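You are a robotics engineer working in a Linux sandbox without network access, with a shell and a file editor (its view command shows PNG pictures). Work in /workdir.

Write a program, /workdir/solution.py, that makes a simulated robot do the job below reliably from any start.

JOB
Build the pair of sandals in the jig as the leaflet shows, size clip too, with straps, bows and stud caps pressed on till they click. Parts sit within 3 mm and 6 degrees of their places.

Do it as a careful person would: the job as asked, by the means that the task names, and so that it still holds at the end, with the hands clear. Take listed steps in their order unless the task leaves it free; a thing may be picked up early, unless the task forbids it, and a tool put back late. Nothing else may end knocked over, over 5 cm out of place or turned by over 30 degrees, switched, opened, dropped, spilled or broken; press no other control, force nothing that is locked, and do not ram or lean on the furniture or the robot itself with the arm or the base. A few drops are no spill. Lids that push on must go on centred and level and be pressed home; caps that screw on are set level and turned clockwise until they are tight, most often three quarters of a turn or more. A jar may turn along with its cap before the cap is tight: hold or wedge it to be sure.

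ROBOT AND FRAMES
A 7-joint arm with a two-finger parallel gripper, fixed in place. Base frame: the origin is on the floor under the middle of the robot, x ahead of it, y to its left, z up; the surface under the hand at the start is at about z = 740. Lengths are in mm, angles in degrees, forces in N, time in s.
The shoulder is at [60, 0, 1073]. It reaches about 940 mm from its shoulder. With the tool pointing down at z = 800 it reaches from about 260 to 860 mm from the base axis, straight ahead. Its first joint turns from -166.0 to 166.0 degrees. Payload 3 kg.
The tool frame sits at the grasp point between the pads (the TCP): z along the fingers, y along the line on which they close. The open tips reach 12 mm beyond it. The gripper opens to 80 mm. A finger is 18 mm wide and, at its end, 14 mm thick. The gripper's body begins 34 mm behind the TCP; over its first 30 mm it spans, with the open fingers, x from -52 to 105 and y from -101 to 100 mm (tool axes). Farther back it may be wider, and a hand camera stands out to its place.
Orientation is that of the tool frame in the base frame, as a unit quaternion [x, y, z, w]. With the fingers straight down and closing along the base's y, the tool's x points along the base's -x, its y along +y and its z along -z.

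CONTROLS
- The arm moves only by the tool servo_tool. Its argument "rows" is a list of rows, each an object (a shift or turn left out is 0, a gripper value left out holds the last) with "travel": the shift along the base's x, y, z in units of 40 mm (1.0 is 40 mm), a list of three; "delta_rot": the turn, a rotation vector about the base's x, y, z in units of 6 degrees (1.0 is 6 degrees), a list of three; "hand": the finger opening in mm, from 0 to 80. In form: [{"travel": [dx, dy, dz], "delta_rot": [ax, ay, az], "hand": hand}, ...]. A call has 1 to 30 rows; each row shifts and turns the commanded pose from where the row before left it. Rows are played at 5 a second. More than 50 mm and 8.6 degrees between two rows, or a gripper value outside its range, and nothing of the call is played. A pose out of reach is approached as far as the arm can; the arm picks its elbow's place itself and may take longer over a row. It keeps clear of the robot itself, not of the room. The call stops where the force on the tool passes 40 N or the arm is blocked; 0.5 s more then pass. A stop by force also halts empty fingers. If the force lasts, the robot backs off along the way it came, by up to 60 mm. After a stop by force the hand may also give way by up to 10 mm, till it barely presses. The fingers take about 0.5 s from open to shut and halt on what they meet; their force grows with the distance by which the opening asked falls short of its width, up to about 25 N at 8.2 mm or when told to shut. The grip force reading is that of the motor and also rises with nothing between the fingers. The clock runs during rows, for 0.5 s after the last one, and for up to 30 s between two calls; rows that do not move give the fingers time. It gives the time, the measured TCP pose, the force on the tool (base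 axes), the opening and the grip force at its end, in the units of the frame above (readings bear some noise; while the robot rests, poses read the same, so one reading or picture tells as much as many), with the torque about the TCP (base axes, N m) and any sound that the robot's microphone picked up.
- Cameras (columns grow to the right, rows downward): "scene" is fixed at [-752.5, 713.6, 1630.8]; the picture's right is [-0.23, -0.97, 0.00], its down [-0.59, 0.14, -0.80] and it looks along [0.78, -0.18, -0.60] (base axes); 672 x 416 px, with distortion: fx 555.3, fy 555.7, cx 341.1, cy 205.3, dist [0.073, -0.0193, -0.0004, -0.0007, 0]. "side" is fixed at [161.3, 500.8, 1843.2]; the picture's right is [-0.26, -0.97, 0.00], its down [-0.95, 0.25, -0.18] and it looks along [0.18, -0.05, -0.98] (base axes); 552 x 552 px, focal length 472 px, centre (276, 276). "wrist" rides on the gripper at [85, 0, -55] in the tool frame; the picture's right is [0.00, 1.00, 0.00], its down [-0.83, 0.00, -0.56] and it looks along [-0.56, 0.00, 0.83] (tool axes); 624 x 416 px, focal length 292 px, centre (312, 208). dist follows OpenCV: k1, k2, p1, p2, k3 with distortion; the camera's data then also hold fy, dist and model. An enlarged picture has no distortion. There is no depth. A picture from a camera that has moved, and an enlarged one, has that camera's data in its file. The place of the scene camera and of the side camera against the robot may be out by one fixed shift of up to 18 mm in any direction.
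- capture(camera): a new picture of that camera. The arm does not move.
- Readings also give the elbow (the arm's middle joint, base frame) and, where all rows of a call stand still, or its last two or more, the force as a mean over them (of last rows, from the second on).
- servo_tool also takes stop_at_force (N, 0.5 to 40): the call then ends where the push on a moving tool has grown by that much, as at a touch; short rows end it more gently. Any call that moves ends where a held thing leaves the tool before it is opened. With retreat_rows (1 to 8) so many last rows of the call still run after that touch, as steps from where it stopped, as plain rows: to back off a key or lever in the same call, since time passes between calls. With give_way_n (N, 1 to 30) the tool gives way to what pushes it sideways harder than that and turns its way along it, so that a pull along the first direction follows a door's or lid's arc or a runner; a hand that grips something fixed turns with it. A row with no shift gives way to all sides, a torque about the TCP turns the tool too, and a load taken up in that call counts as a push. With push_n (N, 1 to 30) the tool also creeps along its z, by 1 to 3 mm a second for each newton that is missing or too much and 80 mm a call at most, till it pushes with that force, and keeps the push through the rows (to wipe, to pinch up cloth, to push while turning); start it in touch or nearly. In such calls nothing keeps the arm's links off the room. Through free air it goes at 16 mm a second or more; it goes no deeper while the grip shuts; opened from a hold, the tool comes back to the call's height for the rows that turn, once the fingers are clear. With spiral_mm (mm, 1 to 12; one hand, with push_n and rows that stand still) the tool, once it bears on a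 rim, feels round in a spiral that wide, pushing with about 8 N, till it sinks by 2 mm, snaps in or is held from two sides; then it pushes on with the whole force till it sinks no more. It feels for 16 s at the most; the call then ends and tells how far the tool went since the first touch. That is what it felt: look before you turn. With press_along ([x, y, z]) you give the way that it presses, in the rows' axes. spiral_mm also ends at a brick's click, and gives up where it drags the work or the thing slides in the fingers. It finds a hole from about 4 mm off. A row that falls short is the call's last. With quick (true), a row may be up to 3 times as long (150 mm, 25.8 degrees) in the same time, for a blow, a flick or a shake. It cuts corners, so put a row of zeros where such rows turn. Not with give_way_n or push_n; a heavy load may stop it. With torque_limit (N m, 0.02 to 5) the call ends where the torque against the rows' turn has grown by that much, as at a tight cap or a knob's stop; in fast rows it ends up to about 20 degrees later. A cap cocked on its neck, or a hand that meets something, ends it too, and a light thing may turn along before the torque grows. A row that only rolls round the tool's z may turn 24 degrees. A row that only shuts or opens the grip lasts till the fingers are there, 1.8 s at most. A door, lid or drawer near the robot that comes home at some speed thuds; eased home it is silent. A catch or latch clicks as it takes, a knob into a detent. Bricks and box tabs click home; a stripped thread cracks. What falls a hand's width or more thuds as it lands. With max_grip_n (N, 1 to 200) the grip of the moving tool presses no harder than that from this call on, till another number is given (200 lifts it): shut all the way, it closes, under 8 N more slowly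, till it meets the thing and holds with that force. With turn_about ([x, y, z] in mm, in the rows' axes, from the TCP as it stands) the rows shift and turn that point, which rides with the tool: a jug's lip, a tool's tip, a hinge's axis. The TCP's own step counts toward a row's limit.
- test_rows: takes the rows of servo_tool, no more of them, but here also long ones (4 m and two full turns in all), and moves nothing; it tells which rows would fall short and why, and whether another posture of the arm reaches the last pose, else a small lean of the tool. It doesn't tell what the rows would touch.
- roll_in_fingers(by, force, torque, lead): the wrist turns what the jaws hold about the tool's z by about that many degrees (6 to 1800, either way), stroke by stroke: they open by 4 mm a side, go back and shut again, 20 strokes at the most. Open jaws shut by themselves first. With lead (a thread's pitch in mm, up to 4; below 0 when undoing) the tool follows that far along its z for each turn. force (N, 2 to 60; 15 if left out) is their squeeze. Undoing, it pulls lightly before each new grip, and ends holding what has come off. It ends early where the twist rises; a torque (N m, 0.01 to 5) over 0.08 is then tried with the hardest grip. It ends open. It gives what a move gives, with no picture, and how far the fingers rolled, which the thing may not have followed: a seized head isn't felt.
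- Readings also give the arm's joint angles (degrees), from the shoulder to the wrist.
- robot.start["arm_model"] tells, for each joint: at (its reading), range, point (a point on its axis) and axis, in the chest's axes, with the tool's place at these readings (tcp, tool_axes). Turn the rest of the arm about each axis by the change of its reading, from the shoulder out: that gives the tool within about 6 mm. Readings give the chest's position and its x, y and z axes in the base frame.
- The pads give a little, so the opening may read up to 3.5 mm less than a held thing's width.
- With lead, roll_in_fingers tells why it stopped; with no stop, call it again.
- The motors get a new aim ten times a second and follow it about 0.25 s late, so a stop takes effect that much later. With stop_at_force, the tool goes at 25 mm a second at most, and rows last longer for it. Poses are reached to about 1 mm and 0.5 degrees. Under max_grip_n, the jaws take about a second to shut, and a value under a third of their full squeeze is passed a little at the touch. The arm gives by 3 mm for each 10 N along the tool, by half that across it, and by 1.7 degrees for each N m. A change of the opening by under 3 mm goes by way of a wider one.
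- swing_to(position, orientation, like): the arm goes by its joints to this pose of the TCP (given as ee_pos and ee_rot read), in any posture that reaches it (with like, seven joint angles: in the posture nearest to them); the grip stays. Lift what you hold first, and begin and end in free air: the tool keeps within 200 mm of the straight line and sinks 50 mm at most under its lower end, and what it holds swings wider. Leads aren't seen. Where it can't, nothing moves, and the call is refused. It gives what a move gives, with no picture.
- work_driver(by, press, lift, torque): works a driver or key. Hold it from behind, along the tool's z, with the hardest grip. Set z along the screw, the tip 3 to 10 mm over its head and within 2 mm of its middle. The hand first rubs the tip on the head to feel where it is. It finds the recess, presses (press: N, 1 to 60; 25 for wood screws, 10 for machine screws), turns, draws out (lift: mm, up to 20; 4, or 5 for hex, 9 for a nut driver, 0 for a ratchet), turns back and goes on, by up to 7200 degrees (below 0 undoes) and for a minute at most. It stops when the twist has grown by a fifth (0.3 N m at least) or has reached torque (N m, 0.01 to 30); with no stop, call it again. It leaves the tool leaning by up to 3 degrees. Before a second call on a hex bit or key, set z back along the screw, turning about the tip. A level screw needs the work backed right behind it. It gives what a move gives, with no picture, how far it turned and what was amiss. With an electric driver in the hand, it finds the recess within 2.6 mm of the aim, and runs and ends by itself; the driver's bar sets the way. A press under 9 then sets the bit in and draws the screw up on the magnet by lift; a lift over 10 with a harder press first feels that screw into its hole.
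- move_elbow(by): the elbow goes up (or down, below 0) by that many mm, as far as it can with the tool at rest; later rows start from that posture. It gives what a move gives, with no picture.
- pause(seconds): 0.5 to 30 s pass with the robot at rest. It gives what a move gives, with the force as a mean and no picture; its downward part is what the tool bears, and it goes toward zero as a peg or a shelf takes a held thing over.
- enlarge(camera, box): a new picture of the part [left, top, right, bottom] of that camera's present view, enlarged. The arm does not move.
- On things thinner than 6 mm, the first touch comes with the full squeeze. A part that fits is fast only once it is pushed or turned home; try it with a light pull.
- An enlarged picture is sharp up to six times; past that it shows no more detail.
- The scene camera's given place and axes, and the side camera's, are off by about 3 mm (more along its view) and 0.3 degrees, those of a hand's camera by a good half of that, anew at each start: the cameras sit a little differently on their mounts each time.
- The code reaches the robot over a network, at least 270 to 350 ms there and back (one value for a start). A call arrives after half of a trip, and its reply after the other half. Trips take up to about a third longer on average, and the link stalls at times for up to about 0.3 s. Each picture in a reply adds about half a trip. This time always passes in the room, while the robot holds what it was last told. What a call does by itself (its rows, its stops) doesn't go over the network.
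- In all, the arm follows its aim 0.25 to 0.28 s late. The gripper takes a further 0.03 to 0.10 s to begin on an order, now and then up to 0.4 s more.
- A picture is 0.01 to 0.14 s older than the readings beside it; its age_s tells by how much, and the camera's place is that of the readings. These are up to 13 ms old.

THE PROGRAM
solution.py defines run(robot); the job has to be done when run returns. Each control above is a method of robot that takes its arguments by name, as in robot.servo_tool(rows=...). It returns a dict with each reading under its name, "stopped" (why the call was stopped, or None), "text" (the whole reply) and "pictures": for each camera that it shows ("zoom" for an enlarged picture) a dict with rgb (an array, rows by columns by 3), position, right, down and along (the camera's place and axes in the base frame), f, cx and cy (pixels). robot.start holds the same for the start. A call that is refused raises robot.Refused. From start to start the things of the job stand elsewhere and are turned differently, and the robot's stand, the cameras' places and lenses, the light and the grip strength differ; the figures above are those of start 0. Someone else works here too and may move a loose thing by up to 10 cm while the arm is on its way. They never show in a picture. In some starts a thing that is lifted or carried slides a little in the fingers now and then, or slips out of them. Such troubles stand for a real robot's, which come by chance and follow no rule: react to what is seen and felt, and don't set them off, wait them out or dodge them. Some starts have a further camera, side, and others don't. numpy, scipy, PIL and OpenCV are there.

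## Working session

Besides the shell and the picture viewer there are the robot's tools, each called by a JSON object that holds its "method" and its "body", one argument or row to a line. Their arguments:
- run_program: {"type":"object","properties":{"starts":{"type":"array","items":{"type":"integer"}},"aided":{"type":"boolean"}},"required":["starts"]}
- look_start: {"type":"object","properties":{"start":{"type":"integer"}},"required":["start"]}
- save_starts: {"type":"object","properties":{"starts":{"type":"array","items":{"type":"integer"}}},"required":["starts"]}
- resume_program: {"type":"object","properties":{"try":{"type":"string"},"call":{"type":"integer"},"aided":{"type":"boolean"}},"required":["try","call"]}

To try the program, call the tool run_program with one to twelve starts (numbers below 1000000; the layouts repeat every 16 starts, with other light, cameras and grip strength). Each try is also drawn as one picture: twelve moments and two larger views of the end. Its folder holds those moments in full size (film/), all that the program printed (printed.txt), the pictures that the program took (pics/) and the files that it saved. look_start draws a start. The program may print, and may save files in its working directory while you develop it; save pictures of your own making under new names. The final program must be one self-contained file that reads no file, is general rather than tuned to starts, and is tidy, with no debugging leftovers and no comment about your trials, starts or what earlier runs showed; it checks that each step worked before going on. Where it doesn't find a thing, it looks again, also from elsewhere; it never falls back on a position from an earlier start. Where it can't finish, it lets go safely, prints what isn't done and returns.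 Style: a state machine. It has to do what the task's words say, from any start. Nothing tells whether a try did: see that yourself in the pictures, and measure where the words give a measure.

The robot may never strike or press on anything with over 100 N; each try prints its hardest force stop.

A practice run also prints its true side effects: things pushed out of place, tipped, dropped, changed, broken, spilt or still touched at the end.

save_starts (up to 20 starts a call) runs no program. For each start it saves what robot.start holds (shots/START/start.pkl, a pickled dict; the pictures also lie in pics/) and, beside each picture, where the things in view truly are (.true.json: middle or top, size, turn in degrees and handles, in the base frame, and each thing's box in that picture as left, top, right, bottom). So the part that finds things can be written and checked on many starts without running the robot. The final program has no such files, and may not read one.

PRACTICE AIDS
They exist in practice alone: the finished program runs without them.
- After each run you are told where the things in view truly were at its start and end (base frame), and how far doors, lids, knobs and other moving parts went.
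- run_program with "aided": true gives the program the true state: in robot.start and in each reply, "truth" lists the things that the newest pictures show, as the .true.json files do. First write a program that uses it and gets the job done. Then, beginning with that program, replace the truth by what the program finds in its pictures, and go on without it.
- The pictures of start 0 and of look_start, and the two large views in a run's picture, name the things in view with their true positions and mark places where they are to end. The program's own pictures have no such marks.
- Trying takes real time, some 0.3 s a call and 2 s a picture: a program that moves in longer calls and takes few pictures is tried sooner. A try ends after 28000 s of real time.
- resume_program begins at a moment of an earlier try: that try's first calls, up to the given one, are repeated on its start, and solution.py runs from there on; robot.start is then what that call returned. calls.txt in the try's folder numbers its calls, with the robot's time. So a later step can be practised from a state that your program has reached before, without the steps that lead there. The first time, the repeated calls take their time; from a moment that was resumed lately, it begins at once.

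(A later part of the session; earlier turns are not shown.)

```bash
cd /workdir; wc src/*.py; cat src/a_shapes.py
```

```text
  368  2074 15981 src/a_shapes.py
  413  2691 22009 src/b_vision.py
  429  2667 22947 src/c_plan.py
  182  1055  9078 src/d_hand.py
  388  1999 18833 src/e_machine.py
  131   644  8641 src/z_debug.py
 1911 11130 97489 total
"""Builds the pair of sandals in the jig, in the leaflet's order.

The hand camera finds the jig, is calibrated on it and then finds the parts by
fitting their outlines. Each part is gripped in a way that suits both where it
lies and where it goes (or is laid down and gripped anew), measured in the
fingers, pressed home under a force guard and checked by ear and by eye.

Lengths are in mm, angles in degrees, forces in N. Poses are 4 x 4 matrices.
"""
from collections import namedtuple
from dataclasses import dataclass
from enum import Enum, auto
from functools import cached_property
from typing import NamedTuple

import cv2
import numpy as np
from numpy.linalg import inv, norm
from scipy import ndimage
from scipy.spatial import ConvexHull
from scipy.spatial.transform import Rotation

# ---------------------------------------------------------------- poses

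UP = np.array([0., 0., 1.])
LEFT, RIGHT = -1, 1


def pose(position=(0, 0, 0), rotation=np.eye(3)):
    position, rotation = np.asarray(position, float), np.asarray(rotation, float)
    out = np.zeros(np.broadcast_shapes(position.shape[:-1], rotation.shape[:-2]) + (4, 4))
    out[..., :3, :3], out[..., :3, 3], out[..., 3, 3] = rotation, position, 1
    return out


def shift(x=0., y=0., z=0.):
    return pose(np.stack(np.broadcast_arrays(x, y, z), -1))


def turn(x=0., y=0., z=0.):
    """The pose, or poses, of a rotation vector."""
    vector = np.stack(np.broadcast_arrays(x, y, z), -1).astype(float)
    matrix = Rotation.from_rotvec(vector.reshape(-1, 3), degrees=True).as_matrix()
    return pose(rotation=matrix.reshape(vector.shape + (3,)))


def turn_between(start, end):
    """The rotation vector, in base axes, that takes one pose to the other."""
    return Rotation.from_matrix(end[..., :3, :3] @ np.swapaxes(start[..., :3, :3], -1, -2)).as_rotvec(degrees=True)


def tipping(start, end):
    """The shortest rotation vector that takes one direction to the other."""
    axis = np.cross(start, end)
    return axis / max(norm(axis), 1e-9) * np.degrees(np.arctan2(norm(axis), start @ end))


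def about(point, rotation):
    return pose(point) @ rotation @ pose(-np.asarray(point))


def apply(frame, points):
    """One point or a list of points, under one pose or many."""
    points = np.asarray(points, float)
    if points.ndim == 1:
        return frame[..., :3, :3] @ points + frame[..., :3, 3]
    return points @ np.swapaxes(frame[..., :3, :3], -1, -2) + frame[..., None, :3, 3]


def unit(vectors):
    return vectors / np.maximum(norm(vectors, axis=-1, keepdims=True), 1e-9)


def dot(a, b):
    return (a * b).sum(-1)


def wrap(angle, low=-180.):
    return (angle - low) % 360 + low


def grid(*axes):
    """All combinations of the given values, one flat array for each axis."""
    return [g.ravel() for g in np.meshgrid(*axes, indexing='ij')]


def spread_out(points, count):
    """So many of the points, as far from each other as can be."""
    gap = norm(points - points.mean(0), axis=1)
    chosen = []
    for _ in range(min(count, len(points))):
        chosen.append(points[gap.argmax()])
        gap = np.minimum(gap if len(chosen) > 1 else np.inf, norm(points - chosen[-1], axis=1))
    return np.array(chosen)


DOWN = turn(y=180)

# ---------------------------------------------------------------- shapes
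# A shape is a union of convex solids, each given by its corners. Its origin is at
# its foot as built in, with x across the sandal and y toward the toe.

SOLE_ROWS = np.array([  # y, least x, greatest x of the left sole
    (-79.9, -2.8, 2.8), (-79.2, -5.8, 5.8), (-77.8, -9.5, 9.5), (-75.7, -13.3, 13.3), (-73, -16.5, 16.5),
    (-70, -19, 19), (-66, -21.4, 21.4), (-61, -23.3, 23.3), (-56, -24.4, 24.4), (-45, -25.1, 25.1),
    (-32, -25.3, 25), (-21, -25.2, 24.7), (-12, -25.6, 24.7), (-5, -26.8, 25), (4, -28.2, 26.2),
    (14, -29.1, 28), (23, -29.4, 29.6), (30, -29.1, 29.8), (37, -27.9, 29.8), (44, -26, 29.6),
    (51, -22.7, 28.8), (57, -18.8, 27.6), (62, -14.5, 25.8), (66, -10.4, 23.5), (69.5, -6.1, 20.6),
    (72, -2.1, 17.6), (73.7, 1.9, 14.3), (74.5, 4.8, 11.5)])
SLOTS = {'toe': (22.8, 32.5), 'instep': (18.5, -4.5), 'heel': (18., -42.5)}
PIN_Y = 57.5
JIG_HALF, JIG_TOP = 98.05, 15.
POCKET = {side: shift(48 * side, 2.5, 12) for side in (LEFT, RIGHT)}
BAND = 3.


def box(x0, x1, y0, y1, z0, z1):
    return np.column_stack(grid((x0, x1), (y0, y1), (z0, z1))).astype(float)


def circle(radius, x=0., y=0., corners=20):
    angle = np.arange(corners) * 2 * np.pi / corners
    return np.c_[x + radius * np.cos(angle), y + radius * np.sin(angle)]


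def oblong(half_x, half_y, x=0., y=0.):
    return np.array([(-1, -1), (1, -1), (1, 1), (-1, 1)]) * (half_x, half_y) + (x, y)


def prism(polygon, *levels, axis=2):
    return np.vstack([np.insert(np.asarray(polygon, float), axis, level, axis=1) for level in levels])


def lathe(profile, y=0.):
    return np.vstack([prism(circle(radius, 0, y), z) for radius, z in profile])


def mirrored(solids, by=(-1, 1, 1)):
    return solids + [solid * by for solid in solids]


def ribbon(path, low, high, axis):
    """A band along a flat path, one solid for each stretch."""
    path = np.array(path, float)
    side = unit(np.diff(path, axis=0))[:, ::-1] * (1, -1) * BAND / 2
    following = np.r_[side[1:], side[-1:]]
    return [prism([a - n, a + n, b - n, b + n, b - m, b + m], low, high, axis=axis)
            for a, b, n, m in zip(path, path[1:], side, following)]


def tab(x):
    return np.r_[prism(oblong(1.5, 5, x), 1.8, 14), prism(oblong(.63, 3.8, x), 0)]


def skin(solids, spacing):
    """Points all over the surface of the solids, their corners among them."""
    points = [np.vstack(solids)]
    for solid in solids:
        for a, b, c in solid[ConvexHull(solid).simplices]:
            s, t = grid(*(np.linspace(0, 1, int(2 * norm(end - a) / spacing) + 2) for end in (b, c)))
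            points.append((a + np.outer(s, b - a) + np.outer(t, c - a))[s + t <= 1])
    points = np.vstack(points)
    return points[np.unique(np.round(points / spacing), axis=0, return_index=True)[1]]


def sole_outline(side, rows=SOLE_ROWS):
    """Counter-clockwise outline of a sole, or of a stretch of it."""
    outline = np.r_[rows[:, [2, 0]], rows[::-1, [1, 0]]]
    return outline if side == LEFT else outline[::-1] * (-1, 1)


class Hold(NamedTuple):
    """Where the pads may pinch a shape."""
    spin: float  # 90 to close along the shape's x, 0 along its y
    point: tuple
    width: float
    cost: float = 0.
    skew: float = 0.  # how far askew they may come onto a thin wall, which then swings round between them

    @property
    def opening(self):
        return self.width + 10 + self.skew / 2


class Shape:
    """The model of one kind of thing: its look, its ways to rest and its places to be held."""

    def __init__(self, name, colour, solids, pits=(), rims=(), brinks=(), holds=(), rests=(), spins=(0,), side=None):
        self.name, self.colour, self.solids, self.holds, self.side = name, colour, solids, holds, side
        self.rests = np.array([np.eye(4), *rests])
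        self.twins = turn(z=np.array(spins))
        self.corners = np.vstack(solids)
        self.centre = (self.corners.min(0) + self.corners.max(0)) / 2
        self.radius = norm(self.corners - self.centre, axis=1).max()
        inner = np.vstack([s + np.clip(.6 * (s.mean(0) - s), -1.5, 1.5) for s in solids])
        self.probes = [(colour, spread_out(inner, 36))]
        if pits:
            self.probes.append(('pit', np.repeat([pit.mean(0) for pit in pits], 4, axis=0)))
        self.creases = self.creases_of([] if rims else solids)
        self.rims, self.rim_colour = self.rims_of(pits or rims), 'pit' if pits else colour
        self.brinks = self.rims_of(brinks)
        self.skin = skin(solids, max(3., self.radius / 12))

    @staticmethod
    def creases_of(solids):
        """Both ends and both face normals of each edge."""
        creases = [np.zeros((0, 4, 3))]
        for solid in solids:
            hull = ConvexHull(solid)
            normal = hull.equations[:, :3]
            for k in range(3):
                other = hull.neighbors[:, k]
                real = (other > np.arange(len(other))) & (dot(normal, normal[other]) < .99999)
                ends = solid[np.delete(hull.simplices, k, axis=1)]
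                creases.append(np.concatenate([ends, normal[:, None], normal[other, None]], 1)[real])
        return np.concatenate(creases)

    @staticmethod
    def rims_of(loops):
        """Both ends and the outward direction of each edge of flat loops that have the face on their left."""
        rims = [np.zeros((0, 3, 3))]
        for loop in loops:
            end = np.roll(loop, -1, axis=0)
            rims.append(np.stack([loop, end, np.cross(unit(end - loop), UP)], 1))
        return np.concatenate(rims)

    def middle(self, frame):
        return apply(frame, self.centre)

    def bottom(self, frame):
        return apply(frame, self.corners)[..., 2].min(-1)

    def placed(self, frame):
        return [apply(frame, solid) for solid in self.solids]

    def twin_nearest(self, frame, other):
        """Of the poses that look like this one, the one that is turned most like the other."""
        twins = frame @ self.twins
        return twins[norm(turn_between(twins, other), axis=1).argmin()]

    def apart(self, frame, other):
        """Distance and angle between two poses of the shape."""
        if len(self.twins) > 2:
            angle = norm(tipping(frame[:3, 2], other[:3, 2]))
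        else:
            angle = norm(turn_between(self.twin_nearest(frame, other), other))
        return norm(self.middle(frame) - self.middle(other)), angle


def make_sole(name, colour, thickness, side):
    cuts = [0, 10, 11, 12, 13, 14, 15, 16, len(SOLE_ROWS) - 1]
    solids = [prism(sole_outline(side, SOLE_ROWS[a:b + 1]), 0, thickness) for a, b in zip(cuts, cuts[1:])]
    pits = []
    if name == 'outsole':
        solids += [lathe([(2.5, thickness), (2.5, 22.7), (1.7, 23.5)], y) for y in (-PIN_Y, PIN_Y)]
    else:
        pits = [oblong(2, 5.5, sign * x, y) for x, y in SLOTS.values() for sign in (-1, 1)]
        pits += [circle(2.9, 0, y, 12) for y in (-PIN_Y, PIN_Y)]
    hold = Hold(90, (.3 * side, -20, 8 if thickness > 10 else thickness - 1.5), 50)
    return Shape(name, colour, solids, [prism(pit[::-1], thickness) for pit in pits],
                 brinks=[prism(sole_outline(side), thickness)], holds=[hold], side=side)


def make_arch(name, path, width, boss, stud_top, waist):
    top = path[-1][1]
    solids = mirrored([tab(path[0][0])] + ribbon(path, -width / 2, width / 2, axis=1))
    solids.append(lathe([(boss, top), (boss, stud_top - 4.1)]))
    solids.append(lathe([(2.5, stud_top - 4.1), (2.5, stud_top - .8), (1.7, stud_top)]))
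    across = 2 * max(x for x, _ in path) + BAND
    holds = [Hold(90, (0, 0, waist), across), Hold(0, (0, 0, top), width, 1)]
    holds += [Hold(0, (sign * path[-4][0], 0, path[-4][1]), width, 6) for sign in (-1, 1)]
    return Shape(name, 'black', solids, holds=holds, rests=[turn(x=88)], spins=(0, 180))


def make_heel_strap():
    leg = ribbon([(18, 14), (18, 16.9), (21, 24.9), (22.5, 33), (22.5, 39)], -7, 7, axis=1)
    band = ribbon([(22.5, 7), (22.5, -23.4), (21.1, -28.8), (16.5, -33.8), (10.7, -36), (0, -36)], 39, 50.8, axis=2)
    holds = [Hold(90, (0, -1, 43), 48), Hold(90, (0, -14, 45), 48, 3)]
    holds += [Hold(90, (x, -1, 43), BAND, 8, 30) for x in (-22.5, 22.5)]
    shape = Shape('heel strap', 'black', mirrored([tab(18)] + leg + band), holds=holds)
    shape.rests = np.array([turn(x=49.06), turn(x=180), turn(x=-90), turn(y=90), turn(y=-90)])
    return shape


def make_bow():
    outer = np.array([(4, 3.7), (14.2, 7.5), (15.3, 7.05), (15.8, 6)])
    inner = np.array([(4, 2.9), (14.2, 6.7), (15, 6)])
    wing = np.vstack(mirrored([prism(outer, 1.1, 7.9), prism(inner, .3, 8.7)], (1, -1, 1)))
    knot = lathe([(5.84, 0), (5.84, 9.34), (5.42, 10.32), (4.44, 10.74)])
    holds = [Hold(90, (0, 0, 5.5), 31.6), Hold(0, (0, 0, 5.5), 11.7, 4)]
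    return Shape('bow', 'magenta', mirrored([wing]) + [knot], holds=holds, rests=[turn(x=90), turn(x=180)],
                 spins=(0, 180))


def make_cap():
    dome = lathe([(7, 0), (7, 8.2), (6, 9.25), (4.5, 10.4), (2.3, 11.3)])
    return Shape('stud cap', 'gold', [dome], holds=[Hold(90, (0, 0, 5.5), 14)],
                 rests=[turn(x=90), turn(x=180)], spins=range(0, 360, 20))


def make_clip():
    leg = np.r_[box(-6, 6, 2.08, 5.5, 1.2, 10.4), box(-6, 6, 2.88, 5.5, 0, 0)]
    back = np.r_[box(-6, 6, -5.5, 5.5, 10.4, 13.4), box(-5.3, 5.3, -4.8, 4.8, 14.1, 14.1)]
    holds = [Hold(0, (0, 0, 8), 11), Hold(90, (0, 0, 8), 12, 2)]
    return Shape('size clip', 'gold', mirrored([leg], (1, -1, 1)) + [back], holds=holds,
                 rests=[turn(x=90), turn(y=90), turn(x=180)], spins=(0, 180))


def make_jig():
    rims = [prism(oblong(JIG_HALF, JIG_HALF), JIG_TOP)]
    for side, pocket in POCKET.items():
        outline = sole_outline(side)
        outward = unit(np.roll(outline, -1, 0) - np.roll(outline, 1, 0))[:, ::-1] * (1, -1)
        rims.append(prism((outline + .8 * outward + pocket[:2, 3])[::-1], JIG_TOP))
    return Shape('jig', 'teal', [prism(oblong(JIG_HALF, JIG_HALF), 0, JIG_TOP)], rims=rims)


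JIG = make_jig()
OUTSOLE, MIDSOLE, FOOTBED = ({side: make_sole(*kind, side) for side in (LEFT, RIGHT)}
                             for kind in (('outsole', 'white', 7), ('midsole', 'cork', 12), ('footbed', 'rose', 5)))
TOE_STRAP = make_arch('toe strap', [(22.8, 14), (22.8, 17.9), (25.28, 22.3), (25.1, 26.4), (23, 30.2), (19.1, 33.4),
                                    (13.7, 35.85), (7.14, 37.4), (0, 37.9)], 16, 7, 44.3, 24)
INSTEP_STRAP = make_arch('instep strap', [(18.5, 14), (18.5, 17.8), (21.15, 25.1), (21.1, 31.1), (20.25, 35.6),
                                          (18, 40.5), (15.35, 43.6), (11.66, 46.65), (5.95, 49.1), (0, 49.8)],
                         14, 6, 56.2, 28)
HEEL_STRAP, BOW, CAP, CLIP = make_heel_strap(), make_bow(), make_cap(), make_clip()

Step = namedtuple('Step', 'shape side host seat depth clicks')
Step.__doc__ = 'A part, the part that takes it, its seat in that part and how deep it goes in.'


def leaflet_steps():
    def pair(make):
        return [make(side) for side in (LEFT, RIGHT)]

    def strap(shape, slot):
        return pair(lambda s: Step(shape, s, FOOTBED[s], shift(0, SLOTS[slot][1], -9), 14, True))

    return (pair(lambda s: Step(OUTSOLE[s], s, JIG, POCKET[s], 3, False))
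            + pair(lambda s: Step(MIDSOLE[s], s, OUTSOLE[s], shift(z=7), 16.5, False))
            + pair(lambda s: Step(FOOTBED[s], s, MIDSOLE[s], shift(z=12), 4.5, False))
            + strap(TOE_STRAP, 'toe') + strap(INSTEP_STRAP, 'instep') + strap(HEEL_STRAP, 'heel')
            + pair(lambda s: Step(BOW, s, TOE_STRAP, shift(z=40.2), 4.2, True))
            + pair(lambda s: Step(CAP, s, INSTEP_STRAP, shift(z=52.2), 4.2, True))
            + [Step(CLIP, LEFT, HEEL_STRAP, shift(0, -36, 40.4), 10.4, False)])


STEPS = leaflet_steps()
FAMILIES = [list(OUTSOLE.values()), list(MIDSOLE.values()), list(FOOTBED.values()),
            [TOE_STRAP, INSTEP_STRAP, HEEL_STRAP], [BOW], [CAP, CLIP]]


def family_of(shape):
    """The shapes that this one may be mistaken for."""
    return next(family for family in FAMILIES if shape in family)


def finger_solids(opening):
    """Both fingers in the tool frame."""
    pad = np.r_[box(-9, 9, 0, 14.5, -6, 10), box(-8, 8, 0, 13, 12.3, 12.3)]
    shank = np.r_[box(-9.5, 9.5, 6, 16, -6, -6), box(-11, 11, 4, 27, -36, -36)]
    return mirrored([pad + (0, opening / 2, 0), shank + (0, opening / 2, 0)], (1, -1, 1))


HAND_SOLIDS = [np.r_[box(-20, 20, -101, 101, -34, -34), box(-32, 32, -103, 103, -95, -95)],
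               box(-52, -31, -25, 25, -100, -46), box(70, 105, -16, 16, -78, -42), box(25, 90, -14, 14, -100, -70),
               box(-45, 45, -103, 103, -150, -95), box(-55, 55, -55, 55, -265, -150)]
```

```bash
cd /workdir; cat src/b_vision.py
```

```text
# ---------------------------------------------------------------- pictures

CAMERA = pose((85, 0, -55), np.array([(0, 1, 0), unit(np.array([-125., 0, -85])), unit(np.array([-85., 0, 125]))]).T)


class Eye:
    """What is learnt about the hand camera: how it sits on its mount, and how the table looks to it."""

    def __init__(self):
        self.mount = np.eye(4)
        self.table_colour = None


class View:
    """One picture of the hand camera."""

    def __init__(self, picture, eye, opening):
        self.rgb, self.eye, self.opening, self.focal = picture['rgb'], eye, opening, picture['f']
        self.size = np.array(self.rgb.shape[1::-1])
        self.middle = np.array([picture['cx'], picture['cy']]) - .5
        self.given = pose(picture['position'], np.array([picture[k] for k in ('right', 'down', 'along')]).T)
        self.tool = self.given @ inv(CAMERA)
        self.layers = {}

    @property
    def camera(self):
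        return self.given @ self.eye.mount

    def project(self, points):
        camera = self.camera
        local = (points - camera[:3, 3]) @ camera[:3, :3]
        return local[..., :2] / np.maximum(local[..., 2:], 5) * self.focal + self.middle

    def grain(self, point):
        """Millimetres for each pixel at a point."""
        camera = self.camera
        return max((point - camera[:3, 3]) @ camera[:3, 2], 20) / self.focal

    def on_level(self, pixels, z):
        """Where the rays through the pixels meet a level plane."""
        camera = self.camera
        rays = np.insert((np.asarray(pixels, float) - self.middle) / self.focal, 2, 1, axis=-1) @ camera[:3, :3].T
        return camera[:3, 3] + rays * (z - camera[2, 3]) / np.minimum(rays[..., 2:], -.05)

    def cover(self, solids):
        """The mask of what the solids hide."""
        mask, to_camera = np.zeros(self.rgb.shape[:2], np.uint8), inv(self.camera)
        for solid in solids:
            local = apply(to_camera, solid)
            ahead = local[:, 2] > 10
            if not ahead.all():
                front, back = local[ahead][:, None], local[~ahead]
                cuts = front + (back - front) * (front[..., 2:] - 10) / (front - back)[..., 2:]
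                local = np.vstack([local[ahead], *cuts])
            if len(local):
                pixels = np.round((local[:, :2] / local[:, 2:] * self.focal + self.middle) * 16)
                cv2.fillConvexPoly(mask, cv2.convexHull(pixels.astype(np.int32)), 1, shift=4)
        return mask

    def clear_of(self, solids=(), fingers=True):
        """The mask of where neither the fingers nor the solids are in the way."""
        hand = [apply(self.tool, solid) for solid in finger_solids(self.opening)] if fingers else []
        mask = 1 - cv2.dilate(self.cover(hand + list(solids)), np.ones((7, 7), np.uint8))
        mask[:3], mask[-3:], mask[:, :3], mask[:, -3:] = 0, 0, 0, 0
        return mask

    def layer(self, name):
        """A picture that is worked out from this one: the likeness to a colour, or one of its sources."""
        if name not in self.layers:
            self.layers[name] = self.make_layer(name)
        return self.layers[name]

    def make_layer(self, name):
        if name == 'open':
            return self.clear_of()
        if name == 'balanced':
            return cv2.GaussianBlur((self.rgb / self.eye.table_colour).astype(np.float32), (0, 0), .7) + .05
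        red, green, blue = cv2.split(self.layer('balanced'))
        if name == 'lightness':
            return np.log(red + green)
        a, b = np.log(red / green), np.log(blue / green)
        margins = {
            'table': lambda: [(.11 - abs(b - a + .01)) / .03, (.07 - abs(a + b)) / .03, (green - .5) / .1],
            'teal': lambda: [(-.17 - a) / .05, (-.09 - a - b) / .05, (b + .08) / .05, (green - .45) / .1],
            'white': lambda: [(b - a - .1 * green + .025) / .03, (a + .16) / .03, (green - .45) / .1,
                              (.1 - a - b) / .04],
            'cork': lambda: [(a - b - .2) / .08, (.16 - abs(1.4 * a + b)) / .06],
            'rose': lambda: [(a + b - .11) / .05, (a - .05) / .04, (.42 - a) / .08],
            'magenta': lambda: [(a + b - .5) / .12, (b - .08) / .06],
            'gold': lambda: [(-.22 - b - 1.6 * a) / .1, (a + .12) / .05],
            'black': lambda: [(.43 + .5 * np.clip(b - a, -.4, .1) + 2 * np.clip(b - a - .1, 0, .2) - green) / .08,
                              (red + blue - 2 * green + .06) / .03],
        }[name]()
        margin = np.minimum.reduce(margins)
        if name == 'black':
            thin_lines = cv2.morphologyEx(self.layer('lightness'), cv2.MORPH_BLACKHAT, np.ones((7, 7), np.uint8))
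            margin = np.maximum(margin, (thin_lines - .3) / .1)
        return np.clip(.5 + .5 * margin, 0, 1)

    def spots(self, colour, grain):
        """The mask of a colour, less the areas that are too broad for a part of that colour."""
        def disc(size):
            return cv2.getStructuringElement(cv2.MORPH_RECT, (int(size / grain) | 1,) * 2)

        if colour == 'pit':
            dark = cv2.morphologyEx(self.layer('lightness'), cv2.MORPH_BLACKHAT, disc(9)) > .4
            _, labels, stats, _ = cv2.connectedComponentsWithStats(dark.astype(np.uint8))
            small = (stats[:, 2:4].max(1) * grain < 18) & (stats[:, 4] * grain ** 2 > 6)
            return (small[labels] & dark).astype(np.uint8)
        mask = (self.layer(colour) > .5).astype(np.uint8)
        broad = cv2.morphologyEx(mask, cv2.MORPH_OPEN, disc(30 if colour in ('black', 'gold') else 200),
                                 borderType=cv2.BORDER_CONSTANT, borderValue=0)
        return mask & (1 - cv2.dilate(broad, disc(6)))


def sample(image, pixels, smooth=True):
    """The values of an image at pixel places of any shape; zero outside it."""
    flat = pixels.reshape(-1, 2).astype(np.float32)
    padded = np.resize(flat, (len(flat) // 512 + 1, 512, 2))
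    values = cv2.remap(image, padded, None, cv2.INTER_LINEAR if smooth else cv2.INTER_NEAREST)
    return values.reshape((-1,) + image.shape[2:])[:len(flat)].reshape(pixels.shape[:-1] + image.shape[2:])


# ---------------------------------------------------------------- fitting outlines

Edges = namedtuple('Edges', 'points normals offsets found trust')
Match = namedtuple('Match', 'score shape frame')


def dots_along(view, starts, ends, outward, count):
    """Evenly spaced points on edges, their pixels, their outward normals in the picture and their edge's number."""
    first, last = view.project(starts), view.project(ends)
    length = norm(last - first, axis=1) + 1e-9
    total = np.cumsum(length)
    spacing = max(1.5, length.sum() / count)
    at = np.arange(spacing / 2, length.sum(), spacing)
    edge = np.searchsorted(total, at).clip(0, len(total) - 1)
    points = ends[edge] + (starts - ends)[edge] * ((total[edge] - at) / length[edge])[:, None]
    pixels = view.project(points)
    normals = unit(last - first)[edge, ::-1] * (1, -1)
    normals *= np.sign(dot(normals, view.project(points + .1 * outward[edge]) - pixels))[:, None]
    return points, pixels, normals, edge


def find_edges(view, pixels, normals, reach, colour):
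    """How far along each normal the colour ends, in pixels, and whether it does."""
    step = max(.5, reach / 14)
    lag = int(round(2 / step)) or 1
    count = int(reach / step) + 1
    along = np.arange(-count - lag, count + lag + 1) * step
    places = pixels[:, None] + normals[:, None] * along[:, None]
    likeness = sample(view.layer('lightness' if colour == 'pit' else colour), places)
    drop = np.clip(likeness[:, :-2 * lag] - likeness[:, 2 * lag:], 0, .6)
    tint = sample(view.layer('balanced'), places) + 1e-3
    tint = tint / tint.sum(-1, keepdims=True) if colour in ('gold', 'magenta') else tint ** 2
    slope = norm(ndimage.gaussian_filter1d(tint, max(.7 / step, .6), axis=1, order=1), axis=-1)[:, lag:-lag]
    along = along[lag:-lag]
    strength = drop * slope
    best = (strength ** .5 * np.exp(-.7 * (along / reach) ** 2))[:, 1:-1].argmax(1) + 1
    before, peak, after = (strength[np.arange(len(best)), best + k] for k in (-1, 0, 1))
    between = np.clip(.5 * (before - after) / np.minimum(before - 2 * peak + after, -1e-9), -1, 1)
    return along[best] + step * between, drop[np.arange(len(best)), best] > .25


def trace(shape, frame, view, clear, reach):
    """Compares a shape's outline, and the rims on its top, with a picture."""
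    eye = apply(inv(frame), view.camera[:3, 3])
    sight = unit(eye - shape.creases[:, 0])
    facing = dot(shape.creases[:, 2:], sight[:, None])
    outline = facing[:, 0] * facing[:, 1] < 0
    if len(shape.brinks):
        outline &= shape.creases[:, :2, 2].min(1) > 0
    brinks = shape.brinks[dot(shape.brinks[:, 2], unit(eye - shape.brinks[:, 0])) > .1]
    creases, squareness = shape.creases[outline], facing[outline].max(1)
    glossy = np.clip((squareness - .15) / .2, .1, 1) if shape.colour == 'black' else np.ones(len(creases))
    groups = [(creases, unit(creases[:, 2] + creases[:, 3]), glossy, shape.colour, True),
              (shape.rims, shape.rims[:, 2], np.full(len(shape.rims), 1.5), shape.rim_colour, False),
              (brinks, brinks[:, 2], np.full(len(brinks), .4), 'pit', False)]
    reach = max(2., reach / view.grain(shape.middle(frame)))
    parts = [Edges(np.zeros((0, 3)), np.zeros((0, 2)), np.zeros(0), np.zeros(0, bool), np.zeros(0))]
    for edges, outward, trust, colour, is_outline in groups:
        if not len(edges):
            continue
        points, pixels, normals, edge = dots_along(view, apply(frame, edges[:, 0]), apply(frame, edges[:, 1]),
                                                   outward @ frame[:3, :3].T, 200 + 20 * len(shape.solids))
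        keep = sample(clear, pixels, False) > 0
        if is_outline and keep.any():
            body = view.cover(shape.placed(frame))
            keep &= (sample(body, pixels + 1.6 * normals, False) | sample(body, pixels + 3 * normals, False)) == 0
        if keep.any():
            offsets, found = find_edges(view, pixels[keep], normals[keep], reach, colour)
            parts.append(Edges(points[keep], normals[keep], offsets, found, trust[edge[keep]]))
    return Edges(*map(np.concatenate, zip(*parts)))


def edge_slopes(view, edges, pivot):
    """How each edge point moves along its normal, in pixels, for a shift and for a turn about the pivot."""
    camera = view.camera
    local = (edges.points - camera[:3, 3]) @ camera[:3, :3]
    depth = local[:, 2:]
    slope = np.c_[edges.normals, -dot(edges.normals, local[:, :2] / depth)] * view.focal / depth @ camera[:3, :3].T
    return np.c_[slope, np.radians(np.cross(edges.points - pivot, slope))]


def robust_step(slopes, misses, weights, scale, stiffness, gone):
    """One least-squares step that discounts outliers and is drawn back toward the start."""
    step = np.zeros(slopes.shape[1])
    for widening in (2, 1, 1):
        w = weights / (1 + ((misses - slopes @ step) / (scale * widening)) ** 2)
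        step = np.linalg.solve(slopes.T * w @ slopes + np.diag(stiffness), slopes.T @ (w * misses) - stiffness * gone)
    return step


def refine(shape, frame, views, spread, reach=4., clear=None, axes=np.eye(3)):
    """Fits a pose to pictures. spread is how far it may be off, along and about the given axes."""
    clear = clear or [view.layer('open') for view in views]
    stiffness, gone = 1 / np.square(np.array(spread, float)), np.zeros(6)
    both = np.kron(np.eye(2), axes)
    score = 0.
    for span in [*reach * .6 ** np.arange(max(1, np.log(reach / .7) / .51)), .8, .8]:
        pivot, rows = shape.middle(frame), []
        for view, mask in zip(views, clear):
            edges, grain = trace(shape, frame, view, mask, span), view.grain(pivot)
            noise = np.full(len(edges.trust), .12 + .3 * grain)
            share = edges.trust * min(1, 40 / max(len(noise), 1))
            rows.append((edge_slopes(view, edges, pivot) @ both * grain, edges.offsets * grain, edges.found, share, noise))
        slopes, misses, found, share, noise = map(np.concatenate, zip(*rows))
        if found.sum() < 8:
            return Match(0., shape, frame)
        step = robust_step(slopes, misses, found * share / noise ** 2, np.maximum(noise, span / 4), stiffness, gone)
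        gone += step
        move = both @ step
        frame = pose(move[:3]) @ about(pivot, turn(*move[3:])) @ frame
        agrees = found * np.exp(-.5 * ((misses - slopes @ step) / (2 * noise)) ** 2)
        score = agrees @ share / (share.sum() + 2)
    return Match(score, shape, frame)


def calibrate(eye, jig, views):
    """Fits the jig's pose and the camera's place on its mount to pictures of the jig."""
    stiffness = 1 / np.square([30, 30, 30, .2, .2, 10, 4, 4, 4, .5, .5, .5])
    gone = np.zeros(12)
    for span in (8, 5, 3, 2, 1, 1, 1):
        rows = []
        for view in views:
            edges, grain = trace(JIG, jig, view, view.layer('open'), span), view.grain(jig[:3, 3])
            camera = view.camera
            own = -edge_slopes(view, edges, camera[:3, 3]) @ np.kron(np.eye(2), camera[:3, :3])
            slopes = np.c_[edge_slopes(view, edges, jig[:3, 3]), own] * grain
            rows.append((slopes, edges.offsets * grain, edges.found / (.15 + .3 * grain) ** 2))
        step = robust_step(*map(np.concatenate, zip(*rows)), span / 4, stiffness, gone)
        gone += step
        jig = pose(step[:3]) @ about(jig[:3, 3], turn(*step[3:6])) @ jig
        eye.mount = eye.mount @ pose(step[6:9]) @ turn(*step[9:])
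    return jig


# ---------------------------------------------------------------- finding things

LEVEL = (20, 20, 4, .2, .2, 30)
FREE = (20, 20, 10, 20, 20, 30)


def find_jig(view, table):
    """The best match for the jig in one picture, or None."""
    mask = cv2.morphologyEx((view.layer('teal') > .5).astype(np.uint8), cv2.MORPH_OPEN, np.ones((3, 3), np.uint8))
    matches = []
    for contour in cv2.findContours(mask, cv2.RETR_EXTERNAL, cv2.CHAIN_APPROX_SIMPLE)[0]:
        plan = view.on_level(contour[:, 0], table + JIG_TOP)[:, :2]
        (x, y), sides, angle = cv2.minAreaRect(plan.astype(np.float32))
        if min(sides) > .7 * JIG_HALF and 1.3 * JIG_HALF < max(sides) < 3 * JIG_HALF:
            matches += [refine(JIG, shift(x, y, table) @ turn(z=angle + quarter), [view], (30, 30, 20, .1, .1, 10), 10)
                        for quarter in range(0, 360, 90)]
    return max(matches, key=lambda match: match.score, default=None)


class Search:
    """Looks for parts in a set of pictures, in whatever way they lie."""

    def __init__(self, views, bench, known=()):
        self.views, self.bench, self.table, self.known = views, bench, bench.table, known
        self.masks, self.fields, self.clears = {}, {}, {}

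    def clear(self, view):
        if view not in self.clears:
            self.clears[view] = view.clear_of([*self.known, *self.bench.screens])
        return self.clears[view]

    def mask(self, view, colour):
        if (view, colour) not in self.masks:
            grain = view.grain(view.on_level(view.size / 2, self.table + 20))
            self.masks[view, colour] = view.spots(colour, grain) & self.clear(view)
        return self.masks[view, colour]

    def field(self, view, colour):
        """For each pixel: how far the colour is, that distance's slopes, and whether the pixel is in the clear."""
        if (view, colour) not in self.fields:
            clear = self.clear(view)
            gap = cv2.distanceTransform(clear & (1 - self.mask(view, colour)), cv2.DIST_L2, 5)
            down, right = np.gradient(cv2.GaussianBlur(gap, (0, 0), 1))
            self.fields[view, colour] = np.dstack([gap, right, down, clear])
        return self.fields[view, colour]

    def seeing(self, point):
        views = [view for view in self.views if sample(self.clear(view), view.project(point), False)]
        return sorted(views, key=lambda view: norm(view.camera[:3, 3] - point))[:4]

    def seeds(self, shape):
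        """Places where the pictures agree on a patch of the shape's colour and size, the strongest first."""
        bench = self.bench
        x, y = bench.x[::2, ::2], bench.y[::2, ::2]
        pitted = shape.rim_colour == 'pit'
        blur = .35 * shape.radius / (2 * bench.CELL)
        lifts = (10, 28) if shape.side else (22, 40) if shape.radius > 25 else (6, 22, 40)
        places = np.array([apply(bench.jig, np.dstack([x, y, np.full_like(x, lift)])) for lift in lifts])
        shown, seen = np.zeros((2,) + places.shape[:3], np.float32)
        for view in self.views:
            pixels = view.project(places)
            mask = self.mask(view, shape.colour) & bench.backdrop(view)
            shown += sample(widen(mask, 2) & self.mask(view, 'pit') if pitted else mask, pixels, False)
            seen += sample(self.clear(view), pixels, False)
        share = shown / np.maximum(seen, 1) * bench.usable[::2, ::2] * (abs(x) < bench.WORK_HALF)
        patch = np.array([cv2.GaussianBlur(level, (0, 0), 1.2 if pitted else blur) for level in share])
        if pitted:
            patch = self.pattern_of(np.tanh(patch / .08), shape.probes[-1][1][::4] - shape.centre)
        level, patch = patch.argmax(0), patch.max(0)
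        peaks = (patch == ndimage.maximum_filter(patch, int(2 * blur) | 3)) & (patch > (.5 if pitted else .1))
        rows, columns = np.nonzero(peaks)
        order = np.argsort(-patch[rows, columns])[:24]
        return places[level[rows, columns], rows, columns][order]

    def pattern_of(self, levels, points):
        """For each cell, how well the plans show all the points round it, in their best turn."""
        best = np.zeros_like(levels)
        for turned in apply(turn(z=np.arange(0, 360, 10)), points):
            cells = np.round(turned[:, 1::-1] / (2 * self.bench.CELL)).astype(int)
            best = np.maximum(best, sum(np.roll(levels, -cell, (1, 2)) for cell in cells) / len(cells))
        return best

    def draw_in(self, shape, frames, views, spread):
        """Pulls many guesses at once into the shape's colour; gives them and how far off they remain."""
        stiffness = 1 / np.square(np.array(spread, float))
        for slack in (12, 8, 6, 4, 3, 2, 2, 1.5, 1.5):
            pivots = shape.middle(frames)
            matrix, pull = np.tile(np.diag(stiffness + .02), (len(frames), 1, 1)), np.zeros((len(frames), 6))
            cost, count = np.full(len(frames), 12.), np.full(len(frames), 3.)
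            for colour, probes in shape.probes:
                points = apply(frames, probes)
                for view in views:
                    camera = view.camera
                    pixels = view.project(points)
                    field = sample(self.field(view, colour), pixels)
                    gap = field[..., 0] * view.grain(pivots.mean(0))
                    slope = np.dstack([field[..., 1:3], -dot(field[..., 1:3], pixels - view.middle) / view.focal])
                    slope = slope @ camera[:3, :3].T
                    slope = np.dstack([slope, np.radians(np.cross(points - pivots[:, None], slope))])
                    weighted = np.swapaxes(slope / (1 + (gap[..., None] / slack) ** 2), 1, 2)
                    matrix += weighted @ slope
                    pull -= (weighted @ gap[..., None])[..., 0]
                    cost += np.minimum(gap, 4).sum(1)
                    count += field[..., 3].sum(1)
            step = np.linalg.solve(matrix, pull[..., None])[..., 0]
            step[:, 3:5] *= spread[3] > 1
            frames = pose(step[:, :3]) @ about(pivots, turn(*step[:, 3:].T)) @ frames
        return frames, cost / count + np.maximum(self.table - 3 - shape.bottom(frames), 0) * .1

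    def guesses(self, shape, seed):
        """The shape in each of its ways to rest, turned all round, at a seed."""
        frames = []
        for rest in shape.rests:
            upright = abs(rest[2, 2]) > .99
            turns = np.arange(0, 360 / (len(shape.twins) if upright else 1), 20 if shape.radius > 25 else 30)
            turned = turn(z=turns) @ rest
            turned = pose(seed - shape.middle(turned)) @ turned
            frames.append(shift(z=np.maximum(self.table - shape.bottom(turned), 0)) @ turned)
        return np.concatenate(frames)

    def match(self, shape, seed, tries):
        """The pose of the shape, near a seed, that fits the pictures best."""
        best, views = Match(0., shape, np.eye(4)), self.seeing(seed)
        if not views:
            return best
        clear = [self.clear(view) for view in views]
        frames = self.guesses(shape, seed)
        for spread, handicap in ((LEVEL, 0), (FREE, .04)):
            frames, costs = self.draw_in(shape, frames, views, spread)
            tried = []
            for k in np.argsort(costs):
                if len(tried) == tries or costs[k] > min(2.2, costs.min() + .5):
                    break
                if all(shape.apart(frames[k], other)[1] > 14 for other in tried):
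                    tried.append(frames[k])
                    found = refine(shape, frames[k], views, spread, 3, clear)
                    if shape.bottom(found.frame) > self.table - 4 and found.score - handicap > best.score:
                        best = found._replace(score=found.score - handicap)
        return best

    def find(self, shapes, tries):
        """Matches for shapes of one colour all over the bench, the best first, no two in one place."""
        matches = [self.match(shape, seed, tries) for seed in self.seeds(shapes[0]) for shape in shapes]
        kept = []
        for match in sorted(matches, key=lambda match: -match.score):
            if match.score > .3 and not any(overlap(match, other) for other in kept):
                kept.append(match)
        return kept


def overlap(one, other):
    """Whether two matches claim the same thing."""
    gap = norm(one.shape.middle(one.frame) - other.shape.middle(other.frame))
    return gap < min(.45 * (one.shape.radius + other.shape.radius), 30)
```

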